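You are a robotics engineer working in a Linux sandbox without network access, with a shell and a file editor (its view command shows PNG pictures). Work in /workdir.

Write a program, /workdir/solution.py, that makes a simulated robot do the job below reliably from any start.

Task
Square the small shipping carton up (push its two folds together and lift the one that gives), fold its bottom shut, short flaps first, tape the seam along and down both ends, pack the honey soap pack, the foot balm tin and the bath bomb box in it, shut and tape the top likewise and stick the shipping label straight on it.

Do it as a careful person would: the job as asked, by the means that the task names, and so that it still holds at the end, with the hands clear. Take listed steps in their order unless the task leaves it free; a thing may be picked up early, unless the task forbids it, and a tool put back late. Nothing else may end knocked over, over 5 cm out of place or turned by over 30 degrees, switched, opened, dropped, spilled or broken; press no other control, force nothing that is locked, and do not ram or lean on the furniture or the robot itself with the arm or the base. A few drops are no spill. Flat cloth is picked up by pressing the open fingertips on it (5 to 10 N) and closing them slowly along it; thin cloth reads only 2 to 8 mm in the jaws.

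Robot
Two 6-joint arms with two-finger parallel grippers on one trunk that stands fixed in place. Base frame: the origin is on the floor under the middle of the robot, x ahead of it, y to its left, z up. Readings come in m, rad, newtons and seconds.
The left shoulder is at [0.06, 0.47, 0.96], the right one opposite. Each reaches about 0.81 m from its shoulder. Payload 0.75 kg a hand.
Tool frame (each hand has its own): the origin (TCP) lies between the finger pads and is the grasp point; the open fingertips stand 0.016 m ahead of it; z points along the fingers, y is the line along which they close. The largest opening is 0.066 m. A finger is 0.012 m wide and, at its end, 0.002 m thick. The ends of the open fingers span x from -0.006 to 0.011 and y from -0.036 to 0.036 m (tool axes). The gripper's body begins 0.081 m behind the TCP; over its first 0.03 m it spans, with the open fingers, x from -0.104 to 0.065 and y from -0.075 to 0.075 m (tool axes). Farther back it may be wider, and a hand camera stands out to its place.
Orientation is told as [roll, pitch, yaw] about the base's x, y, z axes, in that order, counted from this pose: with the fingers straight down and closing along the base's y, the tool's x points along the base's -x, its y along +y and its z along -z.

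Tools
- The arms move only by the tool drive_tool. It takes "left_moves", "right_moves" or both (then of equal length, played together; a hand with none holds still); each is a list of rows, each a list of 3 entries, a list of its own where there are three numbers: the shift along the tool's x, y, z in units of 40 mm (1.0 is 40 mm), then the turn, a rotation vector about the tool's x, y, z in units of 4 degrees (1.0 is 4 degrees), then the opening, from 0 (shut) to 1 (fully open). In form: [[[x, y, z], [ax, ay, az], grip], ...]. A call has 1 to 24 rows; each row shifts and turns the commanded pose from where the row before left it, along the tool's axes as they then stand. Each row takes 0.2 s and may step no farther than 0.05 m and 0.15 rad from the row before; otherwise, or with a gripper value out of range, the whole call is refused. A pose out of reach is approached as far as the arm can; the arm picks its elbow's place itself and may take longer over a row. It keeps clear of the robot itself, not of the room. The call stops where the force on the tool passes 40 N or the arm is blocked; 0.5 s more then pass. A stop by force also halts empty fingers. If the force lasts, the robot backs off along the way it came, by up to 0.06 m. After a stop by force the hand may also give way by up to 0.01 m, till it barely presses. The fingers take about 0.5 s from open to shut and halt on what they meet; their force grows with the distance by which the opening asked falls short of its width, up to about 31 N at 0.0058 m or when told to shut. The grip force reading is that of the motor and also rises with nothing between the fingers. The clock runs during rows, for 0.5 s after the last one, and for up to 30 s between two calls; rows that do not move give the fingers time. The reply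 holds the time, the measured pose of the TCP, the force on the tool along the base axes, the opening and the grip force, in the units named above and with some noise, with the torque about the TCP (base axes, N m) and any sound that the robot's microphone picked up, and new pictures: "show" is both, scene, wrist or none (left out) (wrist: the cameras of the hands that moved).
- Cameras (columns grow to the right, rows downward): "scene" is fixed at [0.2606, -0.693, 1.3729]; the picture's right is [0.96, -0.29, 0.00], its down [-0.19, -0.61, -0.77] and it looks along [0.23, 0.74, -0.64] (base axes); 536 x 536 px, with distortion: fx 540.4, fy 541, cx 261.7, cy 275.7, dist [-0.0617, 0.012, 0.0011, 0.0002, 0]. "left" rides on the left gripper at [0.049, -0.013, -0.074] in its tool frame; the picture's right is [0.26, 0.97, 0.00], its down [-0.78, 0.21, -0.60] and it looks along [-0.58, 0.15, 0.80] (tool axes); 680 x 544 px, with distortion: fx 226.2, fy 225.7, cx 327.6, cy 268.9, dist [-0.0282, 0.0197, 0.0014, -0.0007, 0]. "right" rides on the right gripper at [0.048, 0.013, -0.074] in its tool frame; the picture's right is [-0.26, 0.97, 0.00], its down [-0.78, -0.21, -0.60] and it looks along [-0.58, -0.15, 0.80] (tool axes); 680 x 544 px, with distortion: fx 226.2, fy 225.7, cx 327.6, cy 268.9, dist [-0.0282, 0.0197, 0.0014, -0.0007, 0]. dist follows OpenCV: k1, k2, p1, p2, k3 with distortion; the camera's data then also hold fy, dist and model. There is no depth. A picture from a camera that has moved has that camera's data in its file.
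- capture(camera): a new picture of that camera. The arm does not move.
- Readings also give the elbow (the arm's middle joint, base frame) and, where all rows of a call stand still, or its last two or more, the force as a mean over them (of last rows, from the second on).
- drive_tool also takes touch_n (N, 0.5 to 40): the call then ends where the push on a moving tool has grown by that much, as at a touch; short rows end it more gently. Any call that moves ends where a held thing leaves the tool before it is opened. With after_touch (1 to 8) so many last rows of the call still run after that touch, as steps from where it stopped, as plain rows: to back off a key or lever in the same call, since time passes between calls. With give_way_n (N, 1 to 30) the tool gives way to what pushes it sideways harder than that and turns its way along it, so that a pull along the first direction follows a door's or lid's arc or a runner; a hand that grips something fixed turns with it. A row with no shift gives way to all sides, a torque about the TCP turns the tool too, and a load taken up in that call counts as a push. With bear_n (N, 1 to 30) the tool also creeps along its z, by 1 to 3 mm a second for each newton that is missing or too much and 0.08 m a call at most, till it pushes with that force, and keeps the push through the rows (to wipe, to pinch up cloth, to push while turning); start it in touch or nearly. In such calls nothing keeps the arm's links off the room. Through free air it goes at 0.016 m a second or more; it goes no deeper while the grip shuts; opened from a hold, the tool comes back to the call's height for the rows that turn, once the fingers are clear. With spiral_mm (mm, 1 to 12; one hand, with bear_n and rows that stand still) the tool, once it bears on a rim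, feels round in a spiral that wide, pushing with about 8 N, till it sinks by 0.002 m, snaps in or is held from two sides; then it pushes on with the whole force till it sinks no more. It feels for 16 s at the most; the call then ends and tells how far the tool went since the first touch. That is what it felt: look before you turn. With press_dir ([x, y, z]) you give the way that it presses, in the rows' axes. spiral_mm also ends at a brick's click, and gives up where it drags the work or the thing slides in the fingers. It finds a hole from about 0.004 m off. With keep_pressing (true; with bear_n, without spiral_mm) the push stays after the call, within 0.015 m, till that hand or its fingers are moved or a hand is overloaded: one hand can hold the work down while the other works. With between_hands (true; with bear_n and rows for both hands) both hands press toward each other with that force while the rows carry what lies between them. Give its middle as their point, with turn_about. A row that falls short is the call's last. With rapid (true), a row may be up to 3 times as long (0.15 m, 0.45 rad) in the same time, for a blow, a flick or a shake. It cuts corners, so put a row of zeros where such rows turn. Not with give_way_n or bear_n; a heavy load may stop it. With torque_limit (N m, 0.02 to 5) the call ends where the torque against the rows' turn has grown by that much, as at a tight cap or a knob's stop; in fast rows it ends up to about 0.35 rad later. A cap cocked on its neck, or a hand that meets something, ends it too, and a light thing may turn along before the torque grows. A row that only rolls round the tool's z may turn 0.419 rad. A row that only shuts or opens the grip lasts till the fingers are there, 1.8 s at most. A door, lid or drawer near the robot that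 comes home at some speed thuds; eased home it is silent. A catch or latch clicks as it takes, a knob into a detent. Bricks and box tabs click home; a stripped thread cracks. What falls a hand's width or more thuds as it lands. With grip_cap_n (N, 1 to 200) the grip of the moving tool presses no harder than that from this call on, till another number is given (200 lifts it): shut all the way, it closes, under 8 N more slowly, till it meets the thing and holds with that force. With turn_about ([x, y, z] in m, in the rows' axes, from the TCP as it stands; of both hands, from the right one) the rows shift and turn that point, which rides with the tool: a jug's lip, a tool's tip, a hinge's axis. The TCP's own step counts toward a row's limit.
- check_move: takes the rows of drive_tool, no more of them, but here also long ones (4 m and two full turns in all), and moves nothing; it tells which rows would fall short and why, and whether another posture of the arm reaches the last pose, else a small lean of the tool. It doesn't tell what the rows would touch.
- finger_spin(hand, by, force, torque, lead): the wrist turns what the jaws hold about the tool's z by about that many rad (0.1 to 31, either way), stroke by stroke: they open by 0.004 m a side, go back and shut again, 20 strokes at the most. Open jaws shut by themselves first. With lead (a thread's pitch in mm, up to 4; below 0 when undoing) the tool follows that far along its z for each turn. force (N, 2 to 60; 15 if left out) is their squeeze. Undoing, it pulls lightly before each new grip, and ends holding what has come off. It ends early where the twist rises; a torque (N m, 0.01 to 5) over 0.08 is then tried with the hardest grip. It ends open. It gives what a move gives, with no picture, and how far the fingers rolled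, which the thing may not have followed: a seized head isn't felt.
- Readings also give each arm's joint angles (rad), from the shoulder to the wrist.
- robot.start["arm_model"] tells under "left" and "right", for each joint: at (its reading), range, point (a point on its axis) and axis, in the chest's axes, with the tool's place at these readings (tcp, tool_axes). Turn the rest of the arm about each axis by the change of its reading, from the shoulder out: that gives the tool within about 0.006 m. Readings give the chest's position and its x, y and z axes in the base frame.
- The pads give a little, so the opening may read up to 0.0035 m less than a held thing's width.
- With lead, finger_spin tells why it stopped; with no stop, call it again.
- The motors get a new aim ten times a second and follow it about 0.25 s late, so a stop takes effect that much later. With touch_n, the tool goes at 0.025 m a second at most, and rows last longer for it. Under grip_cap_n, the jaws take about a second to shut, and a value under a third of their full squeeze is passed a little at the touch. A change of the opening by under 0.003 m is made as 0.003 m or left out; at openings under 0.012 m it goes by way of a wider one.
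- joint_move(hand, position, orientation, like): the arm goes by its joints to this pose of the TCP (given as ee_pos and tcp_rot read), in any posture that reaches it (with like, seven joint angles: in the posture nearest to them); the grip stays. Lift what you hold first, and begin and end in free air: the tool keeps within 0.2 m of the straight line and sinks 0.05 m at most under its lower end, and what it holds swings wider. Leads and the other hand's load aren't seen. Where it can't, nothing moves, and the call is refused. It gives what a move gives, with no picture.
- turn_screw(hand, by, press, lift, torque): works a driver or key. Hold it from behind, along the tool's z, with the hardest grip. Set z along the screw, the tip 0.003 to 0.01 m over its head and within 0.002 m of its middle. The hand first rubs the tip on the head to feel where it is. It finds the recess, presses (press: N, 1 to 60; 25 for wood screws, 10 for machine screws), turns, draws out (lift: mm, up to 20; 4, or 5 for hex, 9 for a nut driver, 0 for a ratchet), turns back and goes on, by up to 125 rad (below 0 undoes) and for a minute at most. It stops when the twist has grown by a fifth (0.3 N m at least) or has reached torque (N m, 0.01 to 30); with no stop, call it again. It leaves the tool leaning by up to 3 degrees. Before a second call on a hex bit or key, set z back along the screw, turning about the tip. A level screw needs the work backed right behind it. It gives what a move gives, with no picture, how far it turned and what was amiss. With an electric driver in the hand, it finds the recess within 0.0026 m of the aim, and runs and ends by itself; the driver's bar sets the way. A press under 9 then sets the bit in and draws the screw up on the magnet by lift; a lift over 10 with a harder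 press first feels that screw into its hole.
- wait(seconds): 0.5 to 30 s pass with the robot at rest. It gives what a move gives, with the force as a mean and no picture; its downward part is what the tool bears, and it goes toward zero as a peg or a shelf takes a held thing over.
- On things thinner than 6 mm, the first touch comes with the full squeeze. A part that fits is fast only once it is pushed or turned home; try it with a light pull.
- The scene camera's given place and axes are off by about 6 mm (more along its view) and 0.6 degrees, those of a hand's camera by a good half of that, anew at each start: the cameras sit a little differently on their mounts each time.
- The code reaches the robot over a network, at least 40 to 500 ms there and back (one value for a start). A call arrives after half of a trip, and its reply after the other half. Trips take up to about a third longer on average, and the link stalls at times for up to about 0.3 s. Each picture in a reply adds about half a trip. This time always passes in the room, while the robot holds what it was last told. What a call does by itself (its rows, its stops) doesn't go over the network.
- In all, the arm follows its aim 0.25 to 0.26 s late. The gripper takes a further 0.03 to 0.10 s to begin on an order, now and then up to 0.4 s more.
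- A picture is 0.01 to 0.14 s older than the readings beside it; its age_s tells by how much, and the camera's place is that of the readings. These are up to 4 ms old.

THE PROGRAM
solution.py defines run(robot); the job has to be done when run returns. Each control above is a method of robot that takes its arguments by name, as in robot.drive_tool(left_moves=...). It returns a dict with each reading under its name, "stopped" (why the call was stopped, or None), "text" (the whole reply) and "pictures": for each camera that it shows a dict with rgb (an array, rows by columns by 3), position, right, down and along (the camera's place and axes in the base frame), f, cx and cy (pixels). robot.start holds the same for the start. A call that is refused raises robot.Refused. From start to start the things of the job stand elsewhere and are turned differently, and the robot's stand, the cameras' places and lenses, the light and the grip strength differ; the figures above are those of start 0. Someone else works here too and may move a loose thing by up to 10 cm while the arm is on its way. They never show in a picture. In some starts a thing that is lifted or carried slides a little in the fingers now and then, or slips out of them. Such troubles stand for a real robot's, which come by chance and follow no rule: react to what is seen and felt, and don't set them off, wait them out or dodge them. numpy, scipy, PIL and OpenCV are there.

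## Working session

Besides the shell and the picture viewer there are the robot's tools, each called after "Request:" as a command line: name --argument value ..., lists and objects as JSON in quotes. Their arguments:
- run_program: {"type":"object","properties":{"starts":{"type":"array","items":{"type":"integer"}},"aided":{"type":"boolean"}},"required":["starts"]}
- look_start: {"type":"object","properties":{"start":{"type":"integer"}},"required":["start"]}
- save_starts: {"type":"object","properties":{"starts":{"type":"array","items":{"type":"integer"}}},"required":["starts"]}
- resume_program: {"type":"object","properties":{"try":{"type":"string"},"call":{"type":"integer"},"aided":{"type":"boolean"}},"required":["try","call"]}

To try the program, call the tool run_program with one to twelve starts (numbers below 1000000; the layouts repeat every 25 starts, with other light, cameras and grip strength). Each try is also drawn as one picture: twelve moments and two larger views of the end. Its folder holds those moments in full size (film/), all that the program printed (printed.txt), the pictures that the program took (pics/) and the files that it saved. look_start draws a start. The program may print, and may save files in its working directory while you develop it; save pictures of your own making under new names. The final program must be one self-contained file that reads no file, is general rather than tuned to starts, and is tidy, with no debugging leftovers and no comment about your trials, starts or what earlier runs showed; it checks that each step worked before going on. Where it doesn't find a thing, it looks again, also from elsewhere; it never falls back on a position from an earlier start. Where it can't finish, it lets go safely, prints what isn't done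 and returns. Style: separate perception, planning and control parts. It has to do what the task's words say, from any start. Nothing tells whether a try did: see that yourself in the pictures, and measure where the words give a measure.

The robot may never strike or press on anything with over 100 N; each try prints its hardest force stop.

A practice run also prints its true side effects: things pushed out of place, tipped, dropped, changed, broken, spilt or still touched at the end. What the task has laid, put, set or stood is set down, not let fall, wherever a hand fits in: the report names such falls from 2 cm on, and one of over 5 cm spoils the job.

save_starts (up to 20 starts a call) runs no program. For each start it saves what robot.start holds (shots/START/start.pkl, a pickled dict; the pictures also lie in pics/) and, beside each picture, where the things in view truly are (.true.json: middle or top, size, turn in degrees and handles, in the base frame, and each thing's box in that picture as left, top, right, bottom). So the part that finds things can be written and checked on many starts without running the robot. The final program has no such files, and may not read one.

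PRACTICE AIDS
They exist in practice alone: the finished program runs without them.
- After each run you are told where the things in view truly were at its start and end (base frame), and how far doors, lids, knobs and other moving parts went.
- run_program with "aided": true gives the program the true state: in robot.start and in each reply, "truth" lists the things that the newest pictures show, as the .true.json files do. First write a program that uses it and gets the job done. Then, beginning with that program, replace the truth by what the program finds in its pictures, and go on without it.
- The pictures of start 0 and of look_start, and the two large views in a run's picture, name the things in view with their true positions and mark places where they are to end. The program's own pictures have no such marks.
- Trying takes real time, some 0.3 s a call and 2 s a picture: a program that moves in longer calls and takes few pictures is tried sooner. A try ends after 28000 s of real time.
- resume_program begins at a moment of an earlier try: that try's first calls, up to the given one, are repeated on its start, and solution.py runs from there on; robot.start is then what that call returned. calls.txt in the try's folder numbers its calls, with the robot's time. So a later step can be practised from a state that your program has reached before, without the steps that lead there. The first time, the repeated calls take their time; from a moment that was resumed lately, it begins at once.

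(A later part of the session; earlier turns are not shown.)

```bash
cd /workdir && cat src/a_geo.py src/b_things.py
```

```text
import copy
import itertools

import cv2
import numpy as np
from scipy.spatial import ConvexHull
from scipy.spatial.transform import Rotation

# ======================================================================
# Geometry and arm kinematics
# ======================================================================

X, Y, Z = np.eye(3)
DEG = np.pi / 180
HANDS = ("left", "right")
OTHER = {"left": "right", "right": "left"}
SIDE = {"left": -1, "right": 1}
SHOULDER = {"left": np.array([0.06, 0.47, 0.96]), "right": np.array([0.06, -0.47, 0.96])}
JOINT_MIN = np.array([-3.054, -1.815, 0.035, -3.054, -1.832, -3.054])
JOINT_MAX = np.array([3.054, 1.221, 3.106, 3.054, 2.199, 3.054])
UPPER_ARM = np.array([0.0596, 0.0, 0.3])
FOREARM = 0.3
REACH = np.linalg.norm(UPPER_ARM) + FOREARM
HAND_LENGTH = 0.2
FINGERS_DOWN = np.diag([-1.0, 1.0, -1.0])
TIP = 0.016
OPEN = 0.066


class Failed(Exception):
    """A step of the job could not be done."""


def unit(v):
    v = np.asarray(v, float)
    return v / np.linalg.norm(v)


def cross(a, b):
    return np.array([a[1] * b[2] - a[2] * b[1], a[2] * b[0] - a[0] * b[2], a[0] * b[1] - a[1] * b[0]])


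def turn(vector):
    return cv2.Rodrigues(np.asarray(vector, float))[0]


def turn_vector(matrix):
    return Rotation.from_matrix(matrix).as_rotvec()


def about_y(a):
    c, s = np.cos(a), np.sin(a)
    return np.array([[c, 0, s], [0, 1.0, 0], [-s, 0, c]])


def about_z(a):
    c, s = np.cos(a), np.sin(a)
    return np.array([[c, -s, 0], [s, c, 0], [0, 0, 1.0]])


def heading(azimuth):
    return np.array([np.cos(azimuth * DEG), np.sin(azimuth * DEG), 0.0])


def azimuth_of(v):
    return np.arctan2(v[1], v[0]) / DEG


def wrap(angle, period=360.0):
    return (angle + period / 2) % period - period / 2


def axes(z, x):
    """Tool axes with the fingers along z and the hand camera toward x."""
    z = unit(z)
    x = unit(x - z * (x @ z))
    return np.stack([x, cross(z, x), z], 1)


def aim(azimuth, elevation, roll=0.0):
    """Tool axes pointing along an azimuth, so many degrees below the horizon."""
    return about_z(azimuth * DEG) @ about_y((90 + elevation) * DEG) @ about_z(roll * DEG)


class Linkage:
    """An arm's kinematics; the errors are those of its joint zeros and of its shoulder's place and tilt."""

    def __init__(self, hand, errors=np.zeros(12)):
        self.side = SIDE[hand]
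        self.zero, self.shoulder, self.tilt = errors[:6].copy(), SHOULDER[hand] + errors[6:9], turn(errors[9:12])

    def chain(self, q):
        """Points on the six joint axes, the axes, and the TCP's place and axes."""
        s, q = self.side, q + self.zero
        waist = self.tilt @ about_z(s * q[0])
        forearm = waist @ about_y(q[1] + q[2])
        rolled = forearm @ about_z(s * q[3])
        pitched = rolled @ about_y(q[4])
        elbow = self.shoulder + waist @ about_y(q[1]) @ UPPER_ARM
        wrist = elbow + FOREARM * forearm[:, 2]
        points = np.array([self.shoulder, self.shoulder, elbow, wrist, wrist, wrist])
        lines = np.array([s * waist[:, 2], waist[:, 1], waist[:, 1], s * forearm[:, 2], rolled[:, 1], s * pitched[:, 2]])
        return points, lines, wrist + HAND_LENGTH * pitched[:, 2], pitched @ about_z(s * q[5])

    def forward(self, q):
        return Pose(*self.chain(q)[2:])

    def slack(self, pose):
        """How much farther the arm could stretch than a pose needs."""
        return REACH - np.linalg.norm(pose.p - HAND_LENGTH * pose.R[:, 2] - self.shoulder)

    def postures(self, pose):
        """The joint angles for a pose with the wrist bent either way, within their ranges or not."""
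        s, w = self.side, (pose.p - HAND_LENGTH * pose.R[:, 2] - self.shoulder) @ self.tilt
        upper, offset = np.hypot(UPPER_ARM[0], UPPER_ARM[2]), np.arctan2(UPPER_ARM[0], UPPER_ARM[2])
        c = (w @ w - upper ** 2 - FOREARM ** 2) / (2 * upper * FOREARM)
        if abs(c) > 1:
            return []
        bend, waist = np.arccos(c), np.arctan2(w[1], w[0])
        shoulder = (np.arctan2(np.hypot(w[0], w[1]), w[2]) - offset
                    - np.arctan2(FOREARM * np.sin(bend), upper + FOREARM * c))
        M = (self.tilt @ about_z(waist) @ about_y(shoulder + bend + offset)).T @ pose.R
        return [np.array([s * waist, shoulder, bend + offset, s * np.arctan2(k * M[1, 2], k * M[0, 2]),
                          k * np.arctan2(np.hypot(M[0, 2], M[1, 2]), M[2, 2]),
                          s * np.arctan2(k * M[2, 1], -k * M[2, 0])]) - self.zero for k in (1, -1)]

    def nearest(self, pose, near):
        found = [q for q in self.postures(pose) if (q >= JOINT_MIN).all() and (q <= JOINT_MAX).all()]
        return min(found, key=lambda q: np.abs(q - near).sum()) if found else None


class Pose:
    """An aim for one hand: TCP place and axes, opening (m) and the force it is to push with."""

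    def __init__(self, p, R, width=None, push=(0, 0, 0)):
        self.p, self.R = np.array(p, float), np.array(R, float)
        self.width, self.push = width, np.array(push, float)

    def but(self, shift=(0, 0, 0), width=None, push=None):
        return Pose(self.p + shift, self.R, self.width if width is None else width,
                    self.push if push is None else push)

    def back(self, distance):
        return self.but(-distance * self.R[:, 2])

    def turned(self, centre, vector, shift=(0, 0, 0)):
        Q = turn(vector)
        return Pose(centre + shift + Q @ (self.p - centre), Q @ self.R, self.width, Q @ self.push)

    def carried(self, start, end):
        """The pose after something that it rides on has gone from one place and axes to another."""
        Q = end.R @ start.R.T
        return Pose(end.p + Q @ (self.p - start.p), Q @ self.R, self.width, Q @ self.push)

    def toward(self, other, f):
        R = self.R @ turn(turn_vector(self.R.T @ other.R) * f)
        width = self.width if other.width is None else self.width + (other.width - self.width) * f
        return Pose(self.p + (other.p - self.p) * f, R, width, self.push + (other.push - self.push) * f)

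    @property
    def tip(self):
        return self.p + TIP * self.R[:, 2]


ORIGIN = Pose(np.zeros(3), np.eye(3))


def tip_at(point, R, width=None, push=(0, 0, 0)):
    return Pose(point - TIP * R[:, 2], R, width, push)
from a_geo import *

# ======================================================================
# The things of the job, as groups of blocks
# ======================================================================

TABLE = 0.74
CARD = 0.0035
LENGTH, WIDTH, FLAP = 0.22, 0.15, 0.076
RIGHT, LEFT, FAR, NEAR = range(4)
LEVEL, BENT, SPLAYED = 75, 40, -38
HINGE_HEIGHT = np.array([0.0505, 0.0505, 0.047, 0.047])
CORNER_SIGNS = np.array(list(itertools.product((-1.0, 1.0), repeat=3)))
BLOCK_EDGES = np.array([(a, a + bit) for a in range(8) for bit in (1, 2, 4) if not a & bit])


def block(centre, *halves):
    """The eight corners of a block with these half edges."""
    return centre + CORNER_SIGNS @ np.array(halves)


def box(x, y, z):
    """A block between these limits, given in mm."""
    low, high = np.array([x, y, z]).T / 1000
    return block((low + high) / 2, *np.diag(high - low) / 2)


def drum(x, y, radius, z):
    """An upright cylinder made of blocks, given in mm."""
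    side = radius * np.tan(np.pi / 16)
    return [box((-radius, radius), (-side, side), z) @ about_z(k * np.pi / 8) + np.array([x, y, 0]) / 1000
            for k in range(8)]


class Thing:
    """A rigid thing with its place p and axes R."""

    def __init__(self, name, colours, shape, symmetry=360):
        self.name, self.colours, self.shape, self.symmetry = name, colours, np.array(shape), symmetry
        self.p, self.R = np.zeros(3), np.eye(3)
        self.step_axes = np.eye(3)

    def blocks(self):
        return self.p + self.shape @ self.R.T

    def bulk(self):
        """The space that the thing takes, which may be more than its coloured parts."""
        return self.p + GUN_BULK @ self.R.T if self.name == GUN.name else self.blocks()

    def at(self, p, R=None):
        twin = copy.copy(self)
        twin.p, twin.R = np.array(p, float), self.R if R is None else R
        return twin

    def moved(self, step):
        return self.at(self.p + self.step_axes @ step[:3], turn(self.step_axes @ step[3:6]) @ self.R)

    def resting(self, level=TABLE):
        return self.at(self.p + (level - self.bulk()[..., 2].min()) * Z)

    def carried(self, start, end):
        """The thing after the hand that holds it has gone from one pose to another."""
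        pose = Pose(self.p, self.R).carried(start, end)
        return self.at(pose.p, pose.R)

    @property
    def middle(self):
        return self.p

    @property
    def top(self):
        return self.blocks()[..., 2].max()

    def centred(self, place, R=None):
        """The thing with its middle above a place of the table."""
        twin = self.at(self.p, R)
        return twin.at(twin.p + np.append(place[:2] - twin.middle[:2], 0))


class Carton(Thing):
    """Four walls and eight flaps. Its x runs along the seam, its z toward the flaps that are worked on.

    The angles, in degrees, are the fold between the right and the near wall (90: square), the upper
    flaps and the lower flaps (0: in line with their wall, 90: shut).
    """

    def __init__(self):
        super().__init__("carton", ("card", "tape"), [], 180)
        self.angles = np.array([2.0] + [0.0] * 8)

    def bent(self, index, value):
        twin = copy.copy(self)
        twin.angles = self.angles.copy()
        twin.angles[index] = value
        return twin

    def folded(self, side, angle):
        return self.bent(1 + np.asarray(side), angle)

    def flap(self, side):
        return self.angles[1 + np.asarray(side)]

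    def moved(self, step):
        return super().moved(step).bent(slice(None), self.angles + step[6:] / DEG)

    @property
    def fold(self):
        return self.angles[0]

    @property
    def flat(self):
        return self.fold < 10

    @property
    def shut(self):
        return self.angles[1:5].min() > BENT

    @property
    def across(self):
        return self.R @ heading(self.fold)

    @property
    def middle(self):
        return self.p + WIDTH / 2 * self.across

    def wall(self, side):
        """The middle of a wall's inner face, the wall's direction and its outward normal."""
        seam, across = self.R[:, 0], self.across
        place, along = ((-WIDTH * across, seam), (WIDTH * across, -seam),
                        (LENGTH * seam, across), (-LENGTH * seam, -across))[side]
        return self.middle + place / 2, along, cross(along, self.R[:, 2])

    def hinge(self, side):
        """The middle of an upper flap's hinge, the hinge's direction and the wall's outward normal."""
        place, along, out = self.wall(side)
        return place + out * CARD / 2 + HINGE_HEIGHT[side] * self.R[:, 2], along, out

    def flap_axes(self, side, angle):
        """The direction from an upper flap's hinge to its edge, and the normal of its outer face."""
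        out, up, a = self.wall(side)[2], self.R[:, 2], angle * DEG
        return np.cos(a) * up - np.sin(a) * out, np.sin(a) * up + np.cos(a) * out

    def blocks(self):
        found = np.empty((3, 4, 8, 3))
        for side in range(4):
            place, along, out = self.wall(side)
            place, half = place + out * CARD / 2, (LENGTH if side < FAR else WIDTH) / 2
            found[0, side] = block(place, along * half, self.R[:, 2] * HINGE_HEIGHT[side], out * CARD / 2)
            for row, up in ((1, self.R[:, 2]), (2, -self.R[:, 2])):
                a = self.angles[4 * row - 3 + side] * DEG
                way = np.cos(a) * up - np.sin(a) * out
                found[row, side] = block(place + HINGE_HEIGHT[side] * up + way * FLAP / 2, along * (half - CARD),
                                         way * FLAP / 2, cross(along, way) * CARD / 2)
        return found.reshape(12, 8, 3)

    def lying(self, place, azimuth):
        """The carton on its right wall, with the seam along an azimuth."""
        seam = heading(azimuth)
        return self.centred(place, np.stack([seam, Z, cross(seam, Z)], 1)).resting()

    def standing(self, place, azimuth):
        return self.centred(place, about_z(azimuth * DEG)).resting()

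    def upended(self):
        """The square carton that lies on its worked flaps, told with the other flaps as the upper ones."""
        other = Carton().bent(slice(None), np.concatenate([[90], self.angles[5:], self.angles[1:5]]))
        return other.standing(self.middle, wrap(self.azimuth + 50, 180) - 50)

    def placed(self, place, azimuth):
        return self.centred(place, about_z((azimuth - self.azimuth) * DEG) @ self.R)

    @property
    def azimuth(self):
        return azimuth_of(self.R[:, 0])


SOAP = Thing("honey soap pack", ("yellow",), [box((-39, 39), (-24, 24), (-14, 13))], 180)
BOMB = Thing("bath bomb box", ("purple",), [box((-26, 26), (-26, 26), (-21, 21))], 90)
TIN = Thing("foot balm tin", ("green", "white"), drum(0, 0, 26.5, (-15.5, 15.5)), 0)
GOODS = (SOAP, TIN, BOMB)
GOODS_NAMES = [good.name for good in GOODS]

# The label's x runs from its free end into the feeder.
LABEL = Thing("label", ("white",), [box((-57, 57), (-38, 38), (-0.1, 0.1))], 180)
LABEL_LEVEL = TABLE + 0.075
FEEDER = Thing("feeder", (), [box((-33, 85), (-60, 60), (-75, 0)), box((-57, 57), (-38, 38), (-1, 1))])

# The tape gun's origin is in its roller; x runs from the handle to the nose, y toward the tape roll.
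GUN = Thing("tape gun", ("blue", "tape"), drum(-107, 58, 50, (-24, 16)) + [box((-295, -169), (23, 42), (-15, 14))])
ROLL = Thing("tape roll", ("tape",), drum(0, 0, 50, (-24, 16)), 0)
ROLL_IN_GUN = np.array([-0.107, 0.058, 0.0])
GUN_BULK = np.array([box((-55, 12), (-12, 30), (-29, 29)), box((-175, -55), (-5, 108), (-29, 22)),
                     box((-295, -169), (23, 42), (-15, 14))])

LEAFLET = Thing("leaflet", ("white", "card", "tape"),
                [block(np.array([0, 0, 0.1325]), 0.21 * Y, np.array([0.07, 0, 0.1325]), np.array([0.001, 0, -0.0005]))], 0)

# The robot: a hand's body in tool axes, and the trunk with the arms' pedestals.
HAND_BODY = np.array([box((-22, 22), (-75, 75), (-90, -65)), box((40, 65), (-25, 25), (-88, -60)),
                      box((-108, -60), (-22, 22), (-125, -78)), box((-60, 40), (-20, 20), (-120, -80)),
                      box((-35, 35), (-35, 35), (-230, -90))])
TRUNK = np.array([box((-200, 172), (-600, 600), (790, 835)), box((-60, 150), (380, 560), (835, 1000)),
                  box((-60, 150), (-560, -380), (835, 1000))])
TABLE_TOP = np.array([box((0, 2000), (-2000, 2000), (0, 1000 * TABLE))])
FINGER = np.array([box((-28, 28), (0, 22), (-65, -30)), box((-19, 19), (0, 13), (-30, -5)),
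                   box((-9, 11), (0, 6), (-5, 16))])
NOTHING = np.zeros((0, 8, 3))


def finger_blocks(pose, tips=True):
    finger = (FINGER if tips else FINGER[:2]) + pose.width / 2 * Y
    return pose.p + np.concatenate([finger, finger * (1, -1, 1)]) @ pose.R.T


def body_blocks(linkage, q):
    """The hand's body and the forearm."""
    points, lines, p, R = linkage.chain(q)
    forearm = block((points[2] + points[3]) / 2, (points[3] - points[2]) * 0.55, 0.035 * lines[1],
                    0.035 * cross(lines[1], lines[3]))
    return np.concatenate([p + HAND_BODY @ R.T, forearm[None]])


def arm_blocks(linkage, q, width):
    return np.concatenate([body_blocks(linkage, q), finger_blocks(linkage.forward(q).but(width=width))])


def clearance(these, those, enough=0.05):
    """The least gap between two groups of blocks, below zero where they overlap."""
    rough = np.maximum(these.min(1)[:, None] - those.max(1), those.min(1) - these.max(1)[:, None]).max(2)
    i, j = np.nonzero(rough < enough)
    if not len(i):
        return enough
    a, b = these[i], those[j]
    edges = np.concatenate([a[:, (4, 2, 1)] - a[:, :1], b[:, (4, 2, 1)] - b[:, :1]], 1)
    normals = np.cross(*(edges[:, k] for k in np.triu_indices(6, 1)))
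    apart = np.abs(normals @ (a.mean(1) - b.mean(1))[..., None])[..., 0] - np.abs(normals @ edges.swapaxes(1, 2)).sum(2) / 2
    apart = (apart - 1e-12) / (np.linalg.norm(normals, axis=2) + 1e-12)
    return min(enough, np.maximum(apart.max(1), rough[i, j]).min())
```

```bash
cd /workdir && cat src/d_ways.py
```

```text
from c_see import *

# ======================================================================
# Planning: the ways of the hands for each piece of work
#
# A way is a list of poses that begins in free air. Where a piece of work
# can be done in several ways, they come in the order of preference.
# ======================================================================

PINCH_OPENING = 0.036
GUN_HANG = 51.2 * DEG
GUN_GRIP = np.array([-0.195, 0.033, -0.007])
ROLLER_IN_HAND = np.array([0.164, 0.032, 0.119])
ROLLER_RADIUS = 0.012
GUN_HANDLE = 0.02
TURNING_AXIS = -0.028
LABEL_ASIDE = 0.035
LABEL_HANG = 33


def ramp(value, *points):
    """Piecewise linear through (value, result) points."""
    return np.interp(value, *zip(*points))


def steps(first, last, size):
    return np.linspace(first, last, 1 + max(1, int(np.ceil(abs(last - first) / size))))


def carry(thing, goal, lift, flip=np.zeros(3)):
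    """A thing's places as it is lifted, turned by flip about its own axes, and set down at the goal."""
    yaw = azimuth_of((goal.R @ (thing.R @ turn(flip)).T)[:, 0]) * DEG
    shift = goal.middle - thing.middle
    size = max(np.linalg.norm(shift) / 0.06, abs(yaw) / 0.3, np.linalg.norm(flip) / 0.3, 1)
    aloft = [thing.centred(thing.middle + f * shift, about_z(f * yaw) @ thing.R @ turn(f * flip)) for f in steps(0, 1, 1 / size)]
    return [thing] + [place.resting(TABLE + lift) for place in aloft[:-1] + [goal]] + [goal]


def holding(grip, places):
    """The poses of a hand that keeps its grip on a thing through its places."""
    return [grip.carried(places[0], place) for place in places]


def bracing(pose, way):
    """The poses of a hand that stays where it is and takes up the level pushes of the other hand's way."""
    return [pose.but(push=pose.push - other.push * (1, 1, 0)) for other in way]


def watch_ways(hand, point):
    """Where a hand's camera has a point in the part of its picture that the fingers leave free."""
    toward = azimuth_of(point - SHOULDER[hand])
    for distance, elevation, swerve in itertools.product((0.22, 0.3), (58, 45, 72), (0, 25, -25)):
        yield [Pose(point, aim(toward + SIDE[hand] * swerve, elevation), OPEN).back(distance)]


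def twins(good):
    """The good with its axes turned in each way that leaves its shape as it is."""
    return [good.at(good.p, good.R @ about_z(a * DEG)) for a in range(0, 360, good.symmetry or 30)]


def grip_on(good, tilt):
    """A grip across the top of one of the goods, along its y, with the wrist tilted toward its x."""
    R = good.R @ axes(-np.sin(tilt * DEG) * X - np.cos(tilt * DEG) * Z, X)
    return tip_at(good.p + (good.shape[..., 2].max() - 0.015) * good.R[:, 2], R, np.ptp(good.shape[..., 1]) + 0.004)


def transfer_way(grip, places):
    """Come from above, take a thing through its places, and leave upward."""
    way = holding(grip, places)
    return [grip.but(0.06 * Z, OPEN), grip.but(width=OPEN)] + way[1:] + [way[-2].but(0.02 * Z)]


def slots(carton, good, arrangement):
    """Places for one of the goods in the carton, out of the short flaps' sweep, and the grips that fit in there.

    The hand leans toward the carton's middle, both across and along the seam.
    """
    end, side = arrangement
    for along, across in {SOAP.name: ((-0.03, -0.027), (-0.03, 0.027)), TIN.name: ((0.03, -0.033 * side),),
                          BOMB.name: ((0.028, 0.033 * side),)}[good.name]:
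        R = carton.R @ about_y((-8 if end * along > 0 else 4) * DEG) @ about_z(-np.sign(across) * 90 * DEG)
        goal = good.centred(carton.middle + carton.R @ (end * along, across, 0), R).resting(TABLE + 2 * CARD + 0.006)
        yield goal, grip_on(goal, 20)


def drag_ways(places):
    """Slide the flat carton under the pressed tips of the open fingers."""
    carton = places[0]
    for along, yaw in itertools.product((0.0, 0.05, -0.05), (0, 90, -90, 180)):
        point = np.append((carton.middle + along * carton.R[:, 0])[:2], TABLE + 2 * CARD + 0.002)
        yield transfer_way(tip_at(point, aim(carton.azimuth + 90 + yaw, 90), OPEN), places)


def stop_pose(carton, elevation):
    """The left fingertips on the table, against the lying carton's near fold."""
    c, s = np.cos(elevation * DEG), np.sin(elevation * DEG)
    point = carton.p - (LENGTH / 2 + CARD * np.sin(carton.fold * DEG) + 0.011 * s) * carton.R[:, 0]
    return tip_at(np.append(point[:2], TABLE + 0.006 * c), aim(carton.azimuth, elevation), OPEN, -4 * Z)


def stop_way(carton):
    outside = stop_pose(carton, 70 if carton.fold < 45 else 45).but(-0.005 * carton.R[:, 0], push=(0, 0, 0))
    return [outside.but(0.035 * Z), outside]


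def stop_leaving_way(carton):
    """The stop at the upright near wall, and its way out from under that wall before it leans over."""
    stop, seam = stop_pose(carton.bent(0, 90), 45), carton.R[:, 0]
    return [stop, stop.but(-0.015 * seam + 0.03 * Z, push=(0, 0, 0)), stop.but(-0.12 * seam + 0.16 * Z, push=(0, 0, 0))]


def far_fold(carton, fold):
    """Where the far and the left wall of the lying carton meet when it is opened to an angle."""
    return carton.p + carton.R @ (LENGTH / 2 * X + WIDTH * heading(fold))


def opening_way(carton):
    """Push the far fold toward the near one and lift it, so that the creases give and it stays a little open."""
    seam, R = carton.R[:, 0], aim(carton.azimuth + 180, 50)

    def pose(fold, force):
        return tip_at(far_fold(carton, fold) + 0.0035 * seam - 0.005 * Z, R, OPEN, -force * seam)

    outside, leaving = pose(2, 0).but(0.012 * seam), pose(22, 0).but(0.025 * seam)
    return ([outside.but(0.035 * Z), outside, pose(2, 2).but(push=-2 * seam - 3 * Z), pose(2, 11).but(push=-11 * seam - 2 * Z)]
            + [pose(a, ramp(a, (25, 11), (60, 7))) for a in (5, 10, 20, 30, 45, 60, 45, 30)] + [pose(24, 2), leaving])


def straddle_pose(carton, fold, push=(0, 0)):
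    """The right hand astride the far fold, one finger on the far wall and one on the left wall."""
    seam = carton.R[:, 0]
    place = far_fold(carton, fold) - ramp(fold, (70, 0.03), (92, 0.022), (135, 0.002)) * seam + 0.007 * Z
    return Pose(place, aim(carton.azimuth + 180, 70, 90), OPEN, -push[0] * seam - push[1] * Z)


def bending_ways(carton):
    """The three parts of opening the carton wide: half way, to square, and beyond so that it comes back square."""
    seam, start = carton.R[:, 0], min(carton.fold, 85)
    beside = straddle_pose(carton, start).but(0.02 * seam + 0.003 * Z)
    half = [beside.but(0.04 * Z), beside] + [straddle_pose(carton, a, (4, 0)) for a in steps(start, max(start, 50), 10)]
    square = [straddle_pose(carton, a, (5, ramp(a, (80, 0), (92, 10)))) for a in steps(max(start, 50), 92, 10)]
    beyond = [straddle_pose(carton, a, (ramp(a, (92, 5), (105, 1), (135, 4)), ramp(a, (100, 20), (115, 8), (137, 13))))
              for a in steps(92, 137, 8)]
    back = [straddle_pose(carton, a).but(0.004 * Z) for a in (135, 120, 105)]
    return half, square, beyond + back + [back[-1].but(0.05 * Z)]


def pinch_ways(carton, side, places=(0.0,), tilts=(0, 20, -20, 35, -35)):
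    """Onto a flap's free edge, at a place along its hinge."""
    hinge, along, _ = carton.hinge(side)
    outward, _ = carton.flap_axes(side, carton.flap(side))
    for tilt, place, facing in itertools.product(np.array(tilts) * DEG, places, (1, -1)):
        R = axes(np.sin(tilt) * along - np.cos(tilt) * outward, facing * along)
        grip = Pose(hinge + 0.06 * outward + place * along, R, PINCH_OPENING)
        yield [grip.but(0.04 * outward), grip]


def lugging_way(pinch, places):
    """Pinch a flap and take the carton through its places by it."""
    return pinch[:1] + holding(pinch[1], places) + [pinch[0].carried(places[0], places[-1])]


def shaping_ways(shapes, side):
    """Pinch a flap and keep hold of it while the carton goes through these shapes."""
    for ways in zip(*(pinch_ways(shape, side) for shape in shapes)):
        yield ways[0][:1] + [way[1] for way in ways] + ways[-1][:1]


def corner_ways(places, hand, elevations, height, force):
    """The open fingertips astride an upright corner, so that two hands hold the shut carton along its diagonal."""
    side = SIDE[hand]
    point = side * ((LENGTH / 2 + CARD) * X - (WIDTH / 2 + CARD) * Y + OPEN / 2 * heading(125)) + height * Z

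    def pose(place, elevation, facing, gap=0.0):
        ahead, tips = side * place.R @ heading(145), facing * place.R @ heading(55)
        down = np.tan(elevation * DEG) * (tips * tips[2] - Z)
        return tip_at(place.middle + place.R @ point - (gap + 0.008 * np.sin(np.arctan(np.linalg.norm(down)))) * ahead,
                      axes(ahead + down, cross(tips, ahead + down)), OPEN, (gap == 0) * force * side * place.R @ heading(162))

    for how in itertools.product(elevations, (1, -1)):
        first, last = ([pose(place, *how, 0.04).but(0.04 * Z), pose(place, *how, 0.008)] for place in (places[0], places[-1]))
        yield first + [pose(place, *how) for place in places] + last[::-1]


def turning_places(carton, sense):
    """The carton's places as it is lifted off its open flaps, turned over about its diagonal and set down."""
    axis = Pose(carton.middle + TURNING_AXIS * Z, np.eye(3))
    places = [carton.carried(axis, Pose(np.append(axis.p[:2], TABLE + 0.18), turn(sense * a * carton.R @ heading(145))))
              for a in steps(0, np.pi, 0.3)]
    return [carton] + places + [places[-1].resting(TABLE + 0.002)]


def finger_on_flap(carton, side, angle, radius, elevation, lean, facing):
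    """A fingertip just over a flap's outer face. The hand comes from outside and leans along the hinge."""
    hinge, along, out = carton.hinge(side)
    outward, face = carton.flap_axes(side, angle)
    ahead = -np.cos(elevation * DEG) * out - np.sin(elevation * DEG) * Z
    R = axes(np.cos(lean * DEG) * ahead - np.sin(lean * DEG) * along, facing * along)
    return tip_at(hinge + radius * outward + 0.003 * face, R), R[:, 1] * np.sign(-R[:, 1] @ out)


def hook_ways(carton, side):
    """Bend a short flap far into the carton with the outer finger's pad, so that it stays level."""
    _, along, out = carton.hinge(side)
    for facing in (1, -1):
        way = []
        for a in steps(min(carton.flap(side), 80) - 12, 162, 15):
            elevation = ramp(a, (0, 70), (45, 75), (90, 85), (135, 88), (160, 98))
            pose, inward = finger_on_flap(carton, side, a, ramp(a, (30, 0.064), (90, 0.052)), elevation, 28 * facing, facing)
            aside = ramp(a, (20, 0.015), (70, 0.038)) * facing * along
            force = ramp(a, (0, 0), (15, 8), (30, 8), (50, 2), (100, 0), (162, -5))
            way.append(pose.but(0.015 * inward - aside, 0.03, -force * out))
        yield [way[0].back(0.03)] + way


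def fork_pose(carton, side, place, width, *finger):
    pose, inward = finger_on_flap(carton, side, *finger)
    return pose.but(place * carton.R[:, 0] - width / 2 * inward, width)


def fork_ways(carton, side, place):
    """Fold a long flap down with the upper finger; the lower one ends against the wall."""
    out = carton.wall(side)[2]
    for lean, facing in itertools.product((0, 20, -20, 35, -35), (1, -1)):
        way = [fork_pose(carton, side, place, ramp(a, (-30, 0.03), (30, OPEN)), a, ramp(a, (30, 0.064), (90, 0.053)),
                         ramp(a, (-45, 25), (0, 35), (90, 55)), lean, facing)
               .but(push=-ramp(a, (0, 1), (15, 8), (30, 8), (80, 0)) * out)
               for a in steps(min(carton.flap(side), 60) - 15, 90, 15)]
        yield [way[0].but(0.01 * out + 0.02 * Z)] + way


def steady_ways(carton):
    """Hold the shut carton by its left top edge, clear of the tape."""
    out = carton.wall(LEFT)[2]
    for lean, place, facing in itertools.product((0, 20, 35), (0.04, 0.0), (1, -1)):
        pose = fork_pose(carton, LEFT, place, 0.045, 90, 0.032, 48, lean, facing)
        yield [pose.but(0.02 * out + 0.04 * Z), pose.but(0.01 * out + 0.02 * Z), pose]


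def seam_point(carton, along=0.0, across=0.0, up=0.0):
    """A point counted from the middle of the shut flaps' outer face."""
    return carton.middle + carton.R @ np.array([along, across, HINGE_HEIGHT[RIGHT] + CARD / 2 + up])


def hold_ways(carton):
    """Close both long flaps with one finger on each, near the end where the tape arrives last."""
    seam = carton.R[:, 0]
    for lean, facing in itertools.product((0.0, 0.15, 0.3), (-1, 1)):
        way = [tip_at(seam_point(carton, -0.07, 0, 0.064 * np.cos(a * DEG)),
                      axes(ramp(a, (50, lean + 0.3), (80, lean)) * seam - Z, facing * seam),
                      min(OPEN, 2 * (0.079 - 0.064 * np.sin(a * DEG)))) for a in steps(45, 90, 10)]
        yield [way[0].back(0.04)] + way


def gun_ways(gun):
    """Onto the lying gun's handle from above, and up until the gun hangs free."""
    for swerve in (0, 6, -6, 12, -12):
        grip = Pose(gun.p + gun.R @ GUN_GRIP, axes(-Z, gun.R @ heading(swerve)), 0.046)
        yield [grip.but(0.07 * Z), grip, grip.but(0.08 * Z), grip.but(0.26 * Z)]


def gun_in_hand():
    """The tape gun in tool axes, as it hangs from a hand that took it from above."""
    nose = np.array([np.sin(GUN_HANG), 0, np.cos(GUN_HANG)])
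    return GUN.at(ROLLER_IN_HAND, np.stack([nose, -Y, cross(nose, -Y)], 1))


def tape_ways(carton, gun):
    """The four parts of a taping stroke from the far to the near end, for a gun given in tool axes."""
    seam, end = carton.R[:, 0], LENGTH / 2 + CARD + ROLLER_RADIUS

    def roller(along, up, lean, push=(0, 0)):
        c, s = np.cos(lean * DEG), np.sin(lean * DEG)
        nose, roll = s * seam - c * Z, c * seam + s * Z
        R = np.stack([nose, roll, cross(nose, roll)], 1) @ gun.R.T
        return Pose(seam_point(carton, along, 0, up) - R @ gun.p, R, 0.0, push[0] * seam + push[1] * Z)

    far = [roller(end + 0.025, -0.03, -5).but(-0.03 * carton.across), roller(end + 0.015, -0.047, -10),
           roller(end, -0.047, -10, (-5.5, 0)), roller(end, -0.012, -10, (-5.5, 0)), roller(end, -0.002, -10, (-4, 0))]
    onto = [roller(end, 0.016, -8), roller(0.108, 0.018, -8), roller(0.105, ROLLER_RADIUS, -5, (0, -8)),
            roller(0.055, ROLLER_RADIUS, 0, (0, -8))]
    along = [roller(0.02, ROLLER_RADIUS, 5, (0, -7)), roller(-0.02, ROLLER_RADIUS, 10, (0, -7)),
             roller(-0.107, ROLLER_RADIUS, 10, (0, -7))]
    near = [roller(-0.107, 0.02, 35), roller(-end - 0.01, 0.02, 50), roller(-end - 0.01, -0.01, 53),
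            roller(-end, -0.01, 53, (5, 0)), roller(-end, -0.06, 53, (5, 0)), roller(-0.15, -0.06, 40),
            roller(-0.18, -0.03, 25), roller(-0.19, 0.04, 10)]
    return far, onto, along, near


def peeling_ways(label):
    """Onto the label's free end, and up and over the feeder so that it peels off."""
    ahead = label.R[:, 0]
    for elevation, roll in itertools.product((20, 30), (-90, 90)):
        grip = Pose(label.p - 0.055 * ahead + 0.005 * Z, aim(azimuth_of(ahead), elevation, roll), 0.024)
        yield ([grip.but(-0.035 * ahead + 0.04 * Z), grip.but(-0.03 * ahead + 0.012 * Z), grip]
               + [grip.but(x * ahead + z * Z) for x, z in ((0.002, 0.015), (0.012, 0.04), (0.025, 0.07), (0.025, 0.1), (0, 0.15))])


def label_in_hand(grip):
    """The peeled label in tool axes, for a grip with the jaws' y up or down."""
    droop = 13 * DEG * np.sign(-grip.R[2, 1])
    ahead = np.cos(droop) * Z + np.sin(droop) * Y
    return LABEL.at(0.055 * ahead, np.stack([ahead, X, cross(ahead, X)], 1))


def label_place(carton):
    """The label as it is to lie on the carton: along the seam, on the left flap."""
    return LABEL.at(seam_point(carton, 0, LABEL_ASIDE), carton.R)


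def laying_ways(carton):
    """Touch down with the hanging label's far end, lower the held end round it, and draw the fingers out."""
    seam, end = carton.R[:, 0], label_place(carton).p + 0.057 * carton.R[:, 0]
    for roll in (-90, 90):
        arc = [Pose(end + 0.111 * (np.sin(a * DEG) * Z - np.cos(a * DEG) * seam) + 0.002 * Z, aim(carton.azimuth, 20, roll), 0.0)
               for a in steps(LABEL_HANG, 6, 9)]
        loose = arc[-1].but(0.004 * Z, 0.012)
        yield [arc[0].but(0.04 * Z)] + arc + [loose, loose.but(-0.04 * seam + 0.006 * Z), loose.but(-0.05 * seam + 0.07 * Z)]


def dabbing_ways(carton, places):
    """The shut fingertips over places along the label, and down on each."""
    label = label_place(carton)
    for elevation, swerve, roll in itertools.product((60, 48), (20, 0, 40), (0, 180, 90, -90)):
        R = aim(carton.azimuth + 90 + swerve, elevation, roll)
        spots = [tip_at(label.p + label.R @ (along, across, 0.003), R, 0.0) for along, across in places]
        yield [spots[0].but(0.05 * Z)] + [spot.but(lift * Z) for spot in spots for lift in (0.014, 0.0, 0.014)]
```

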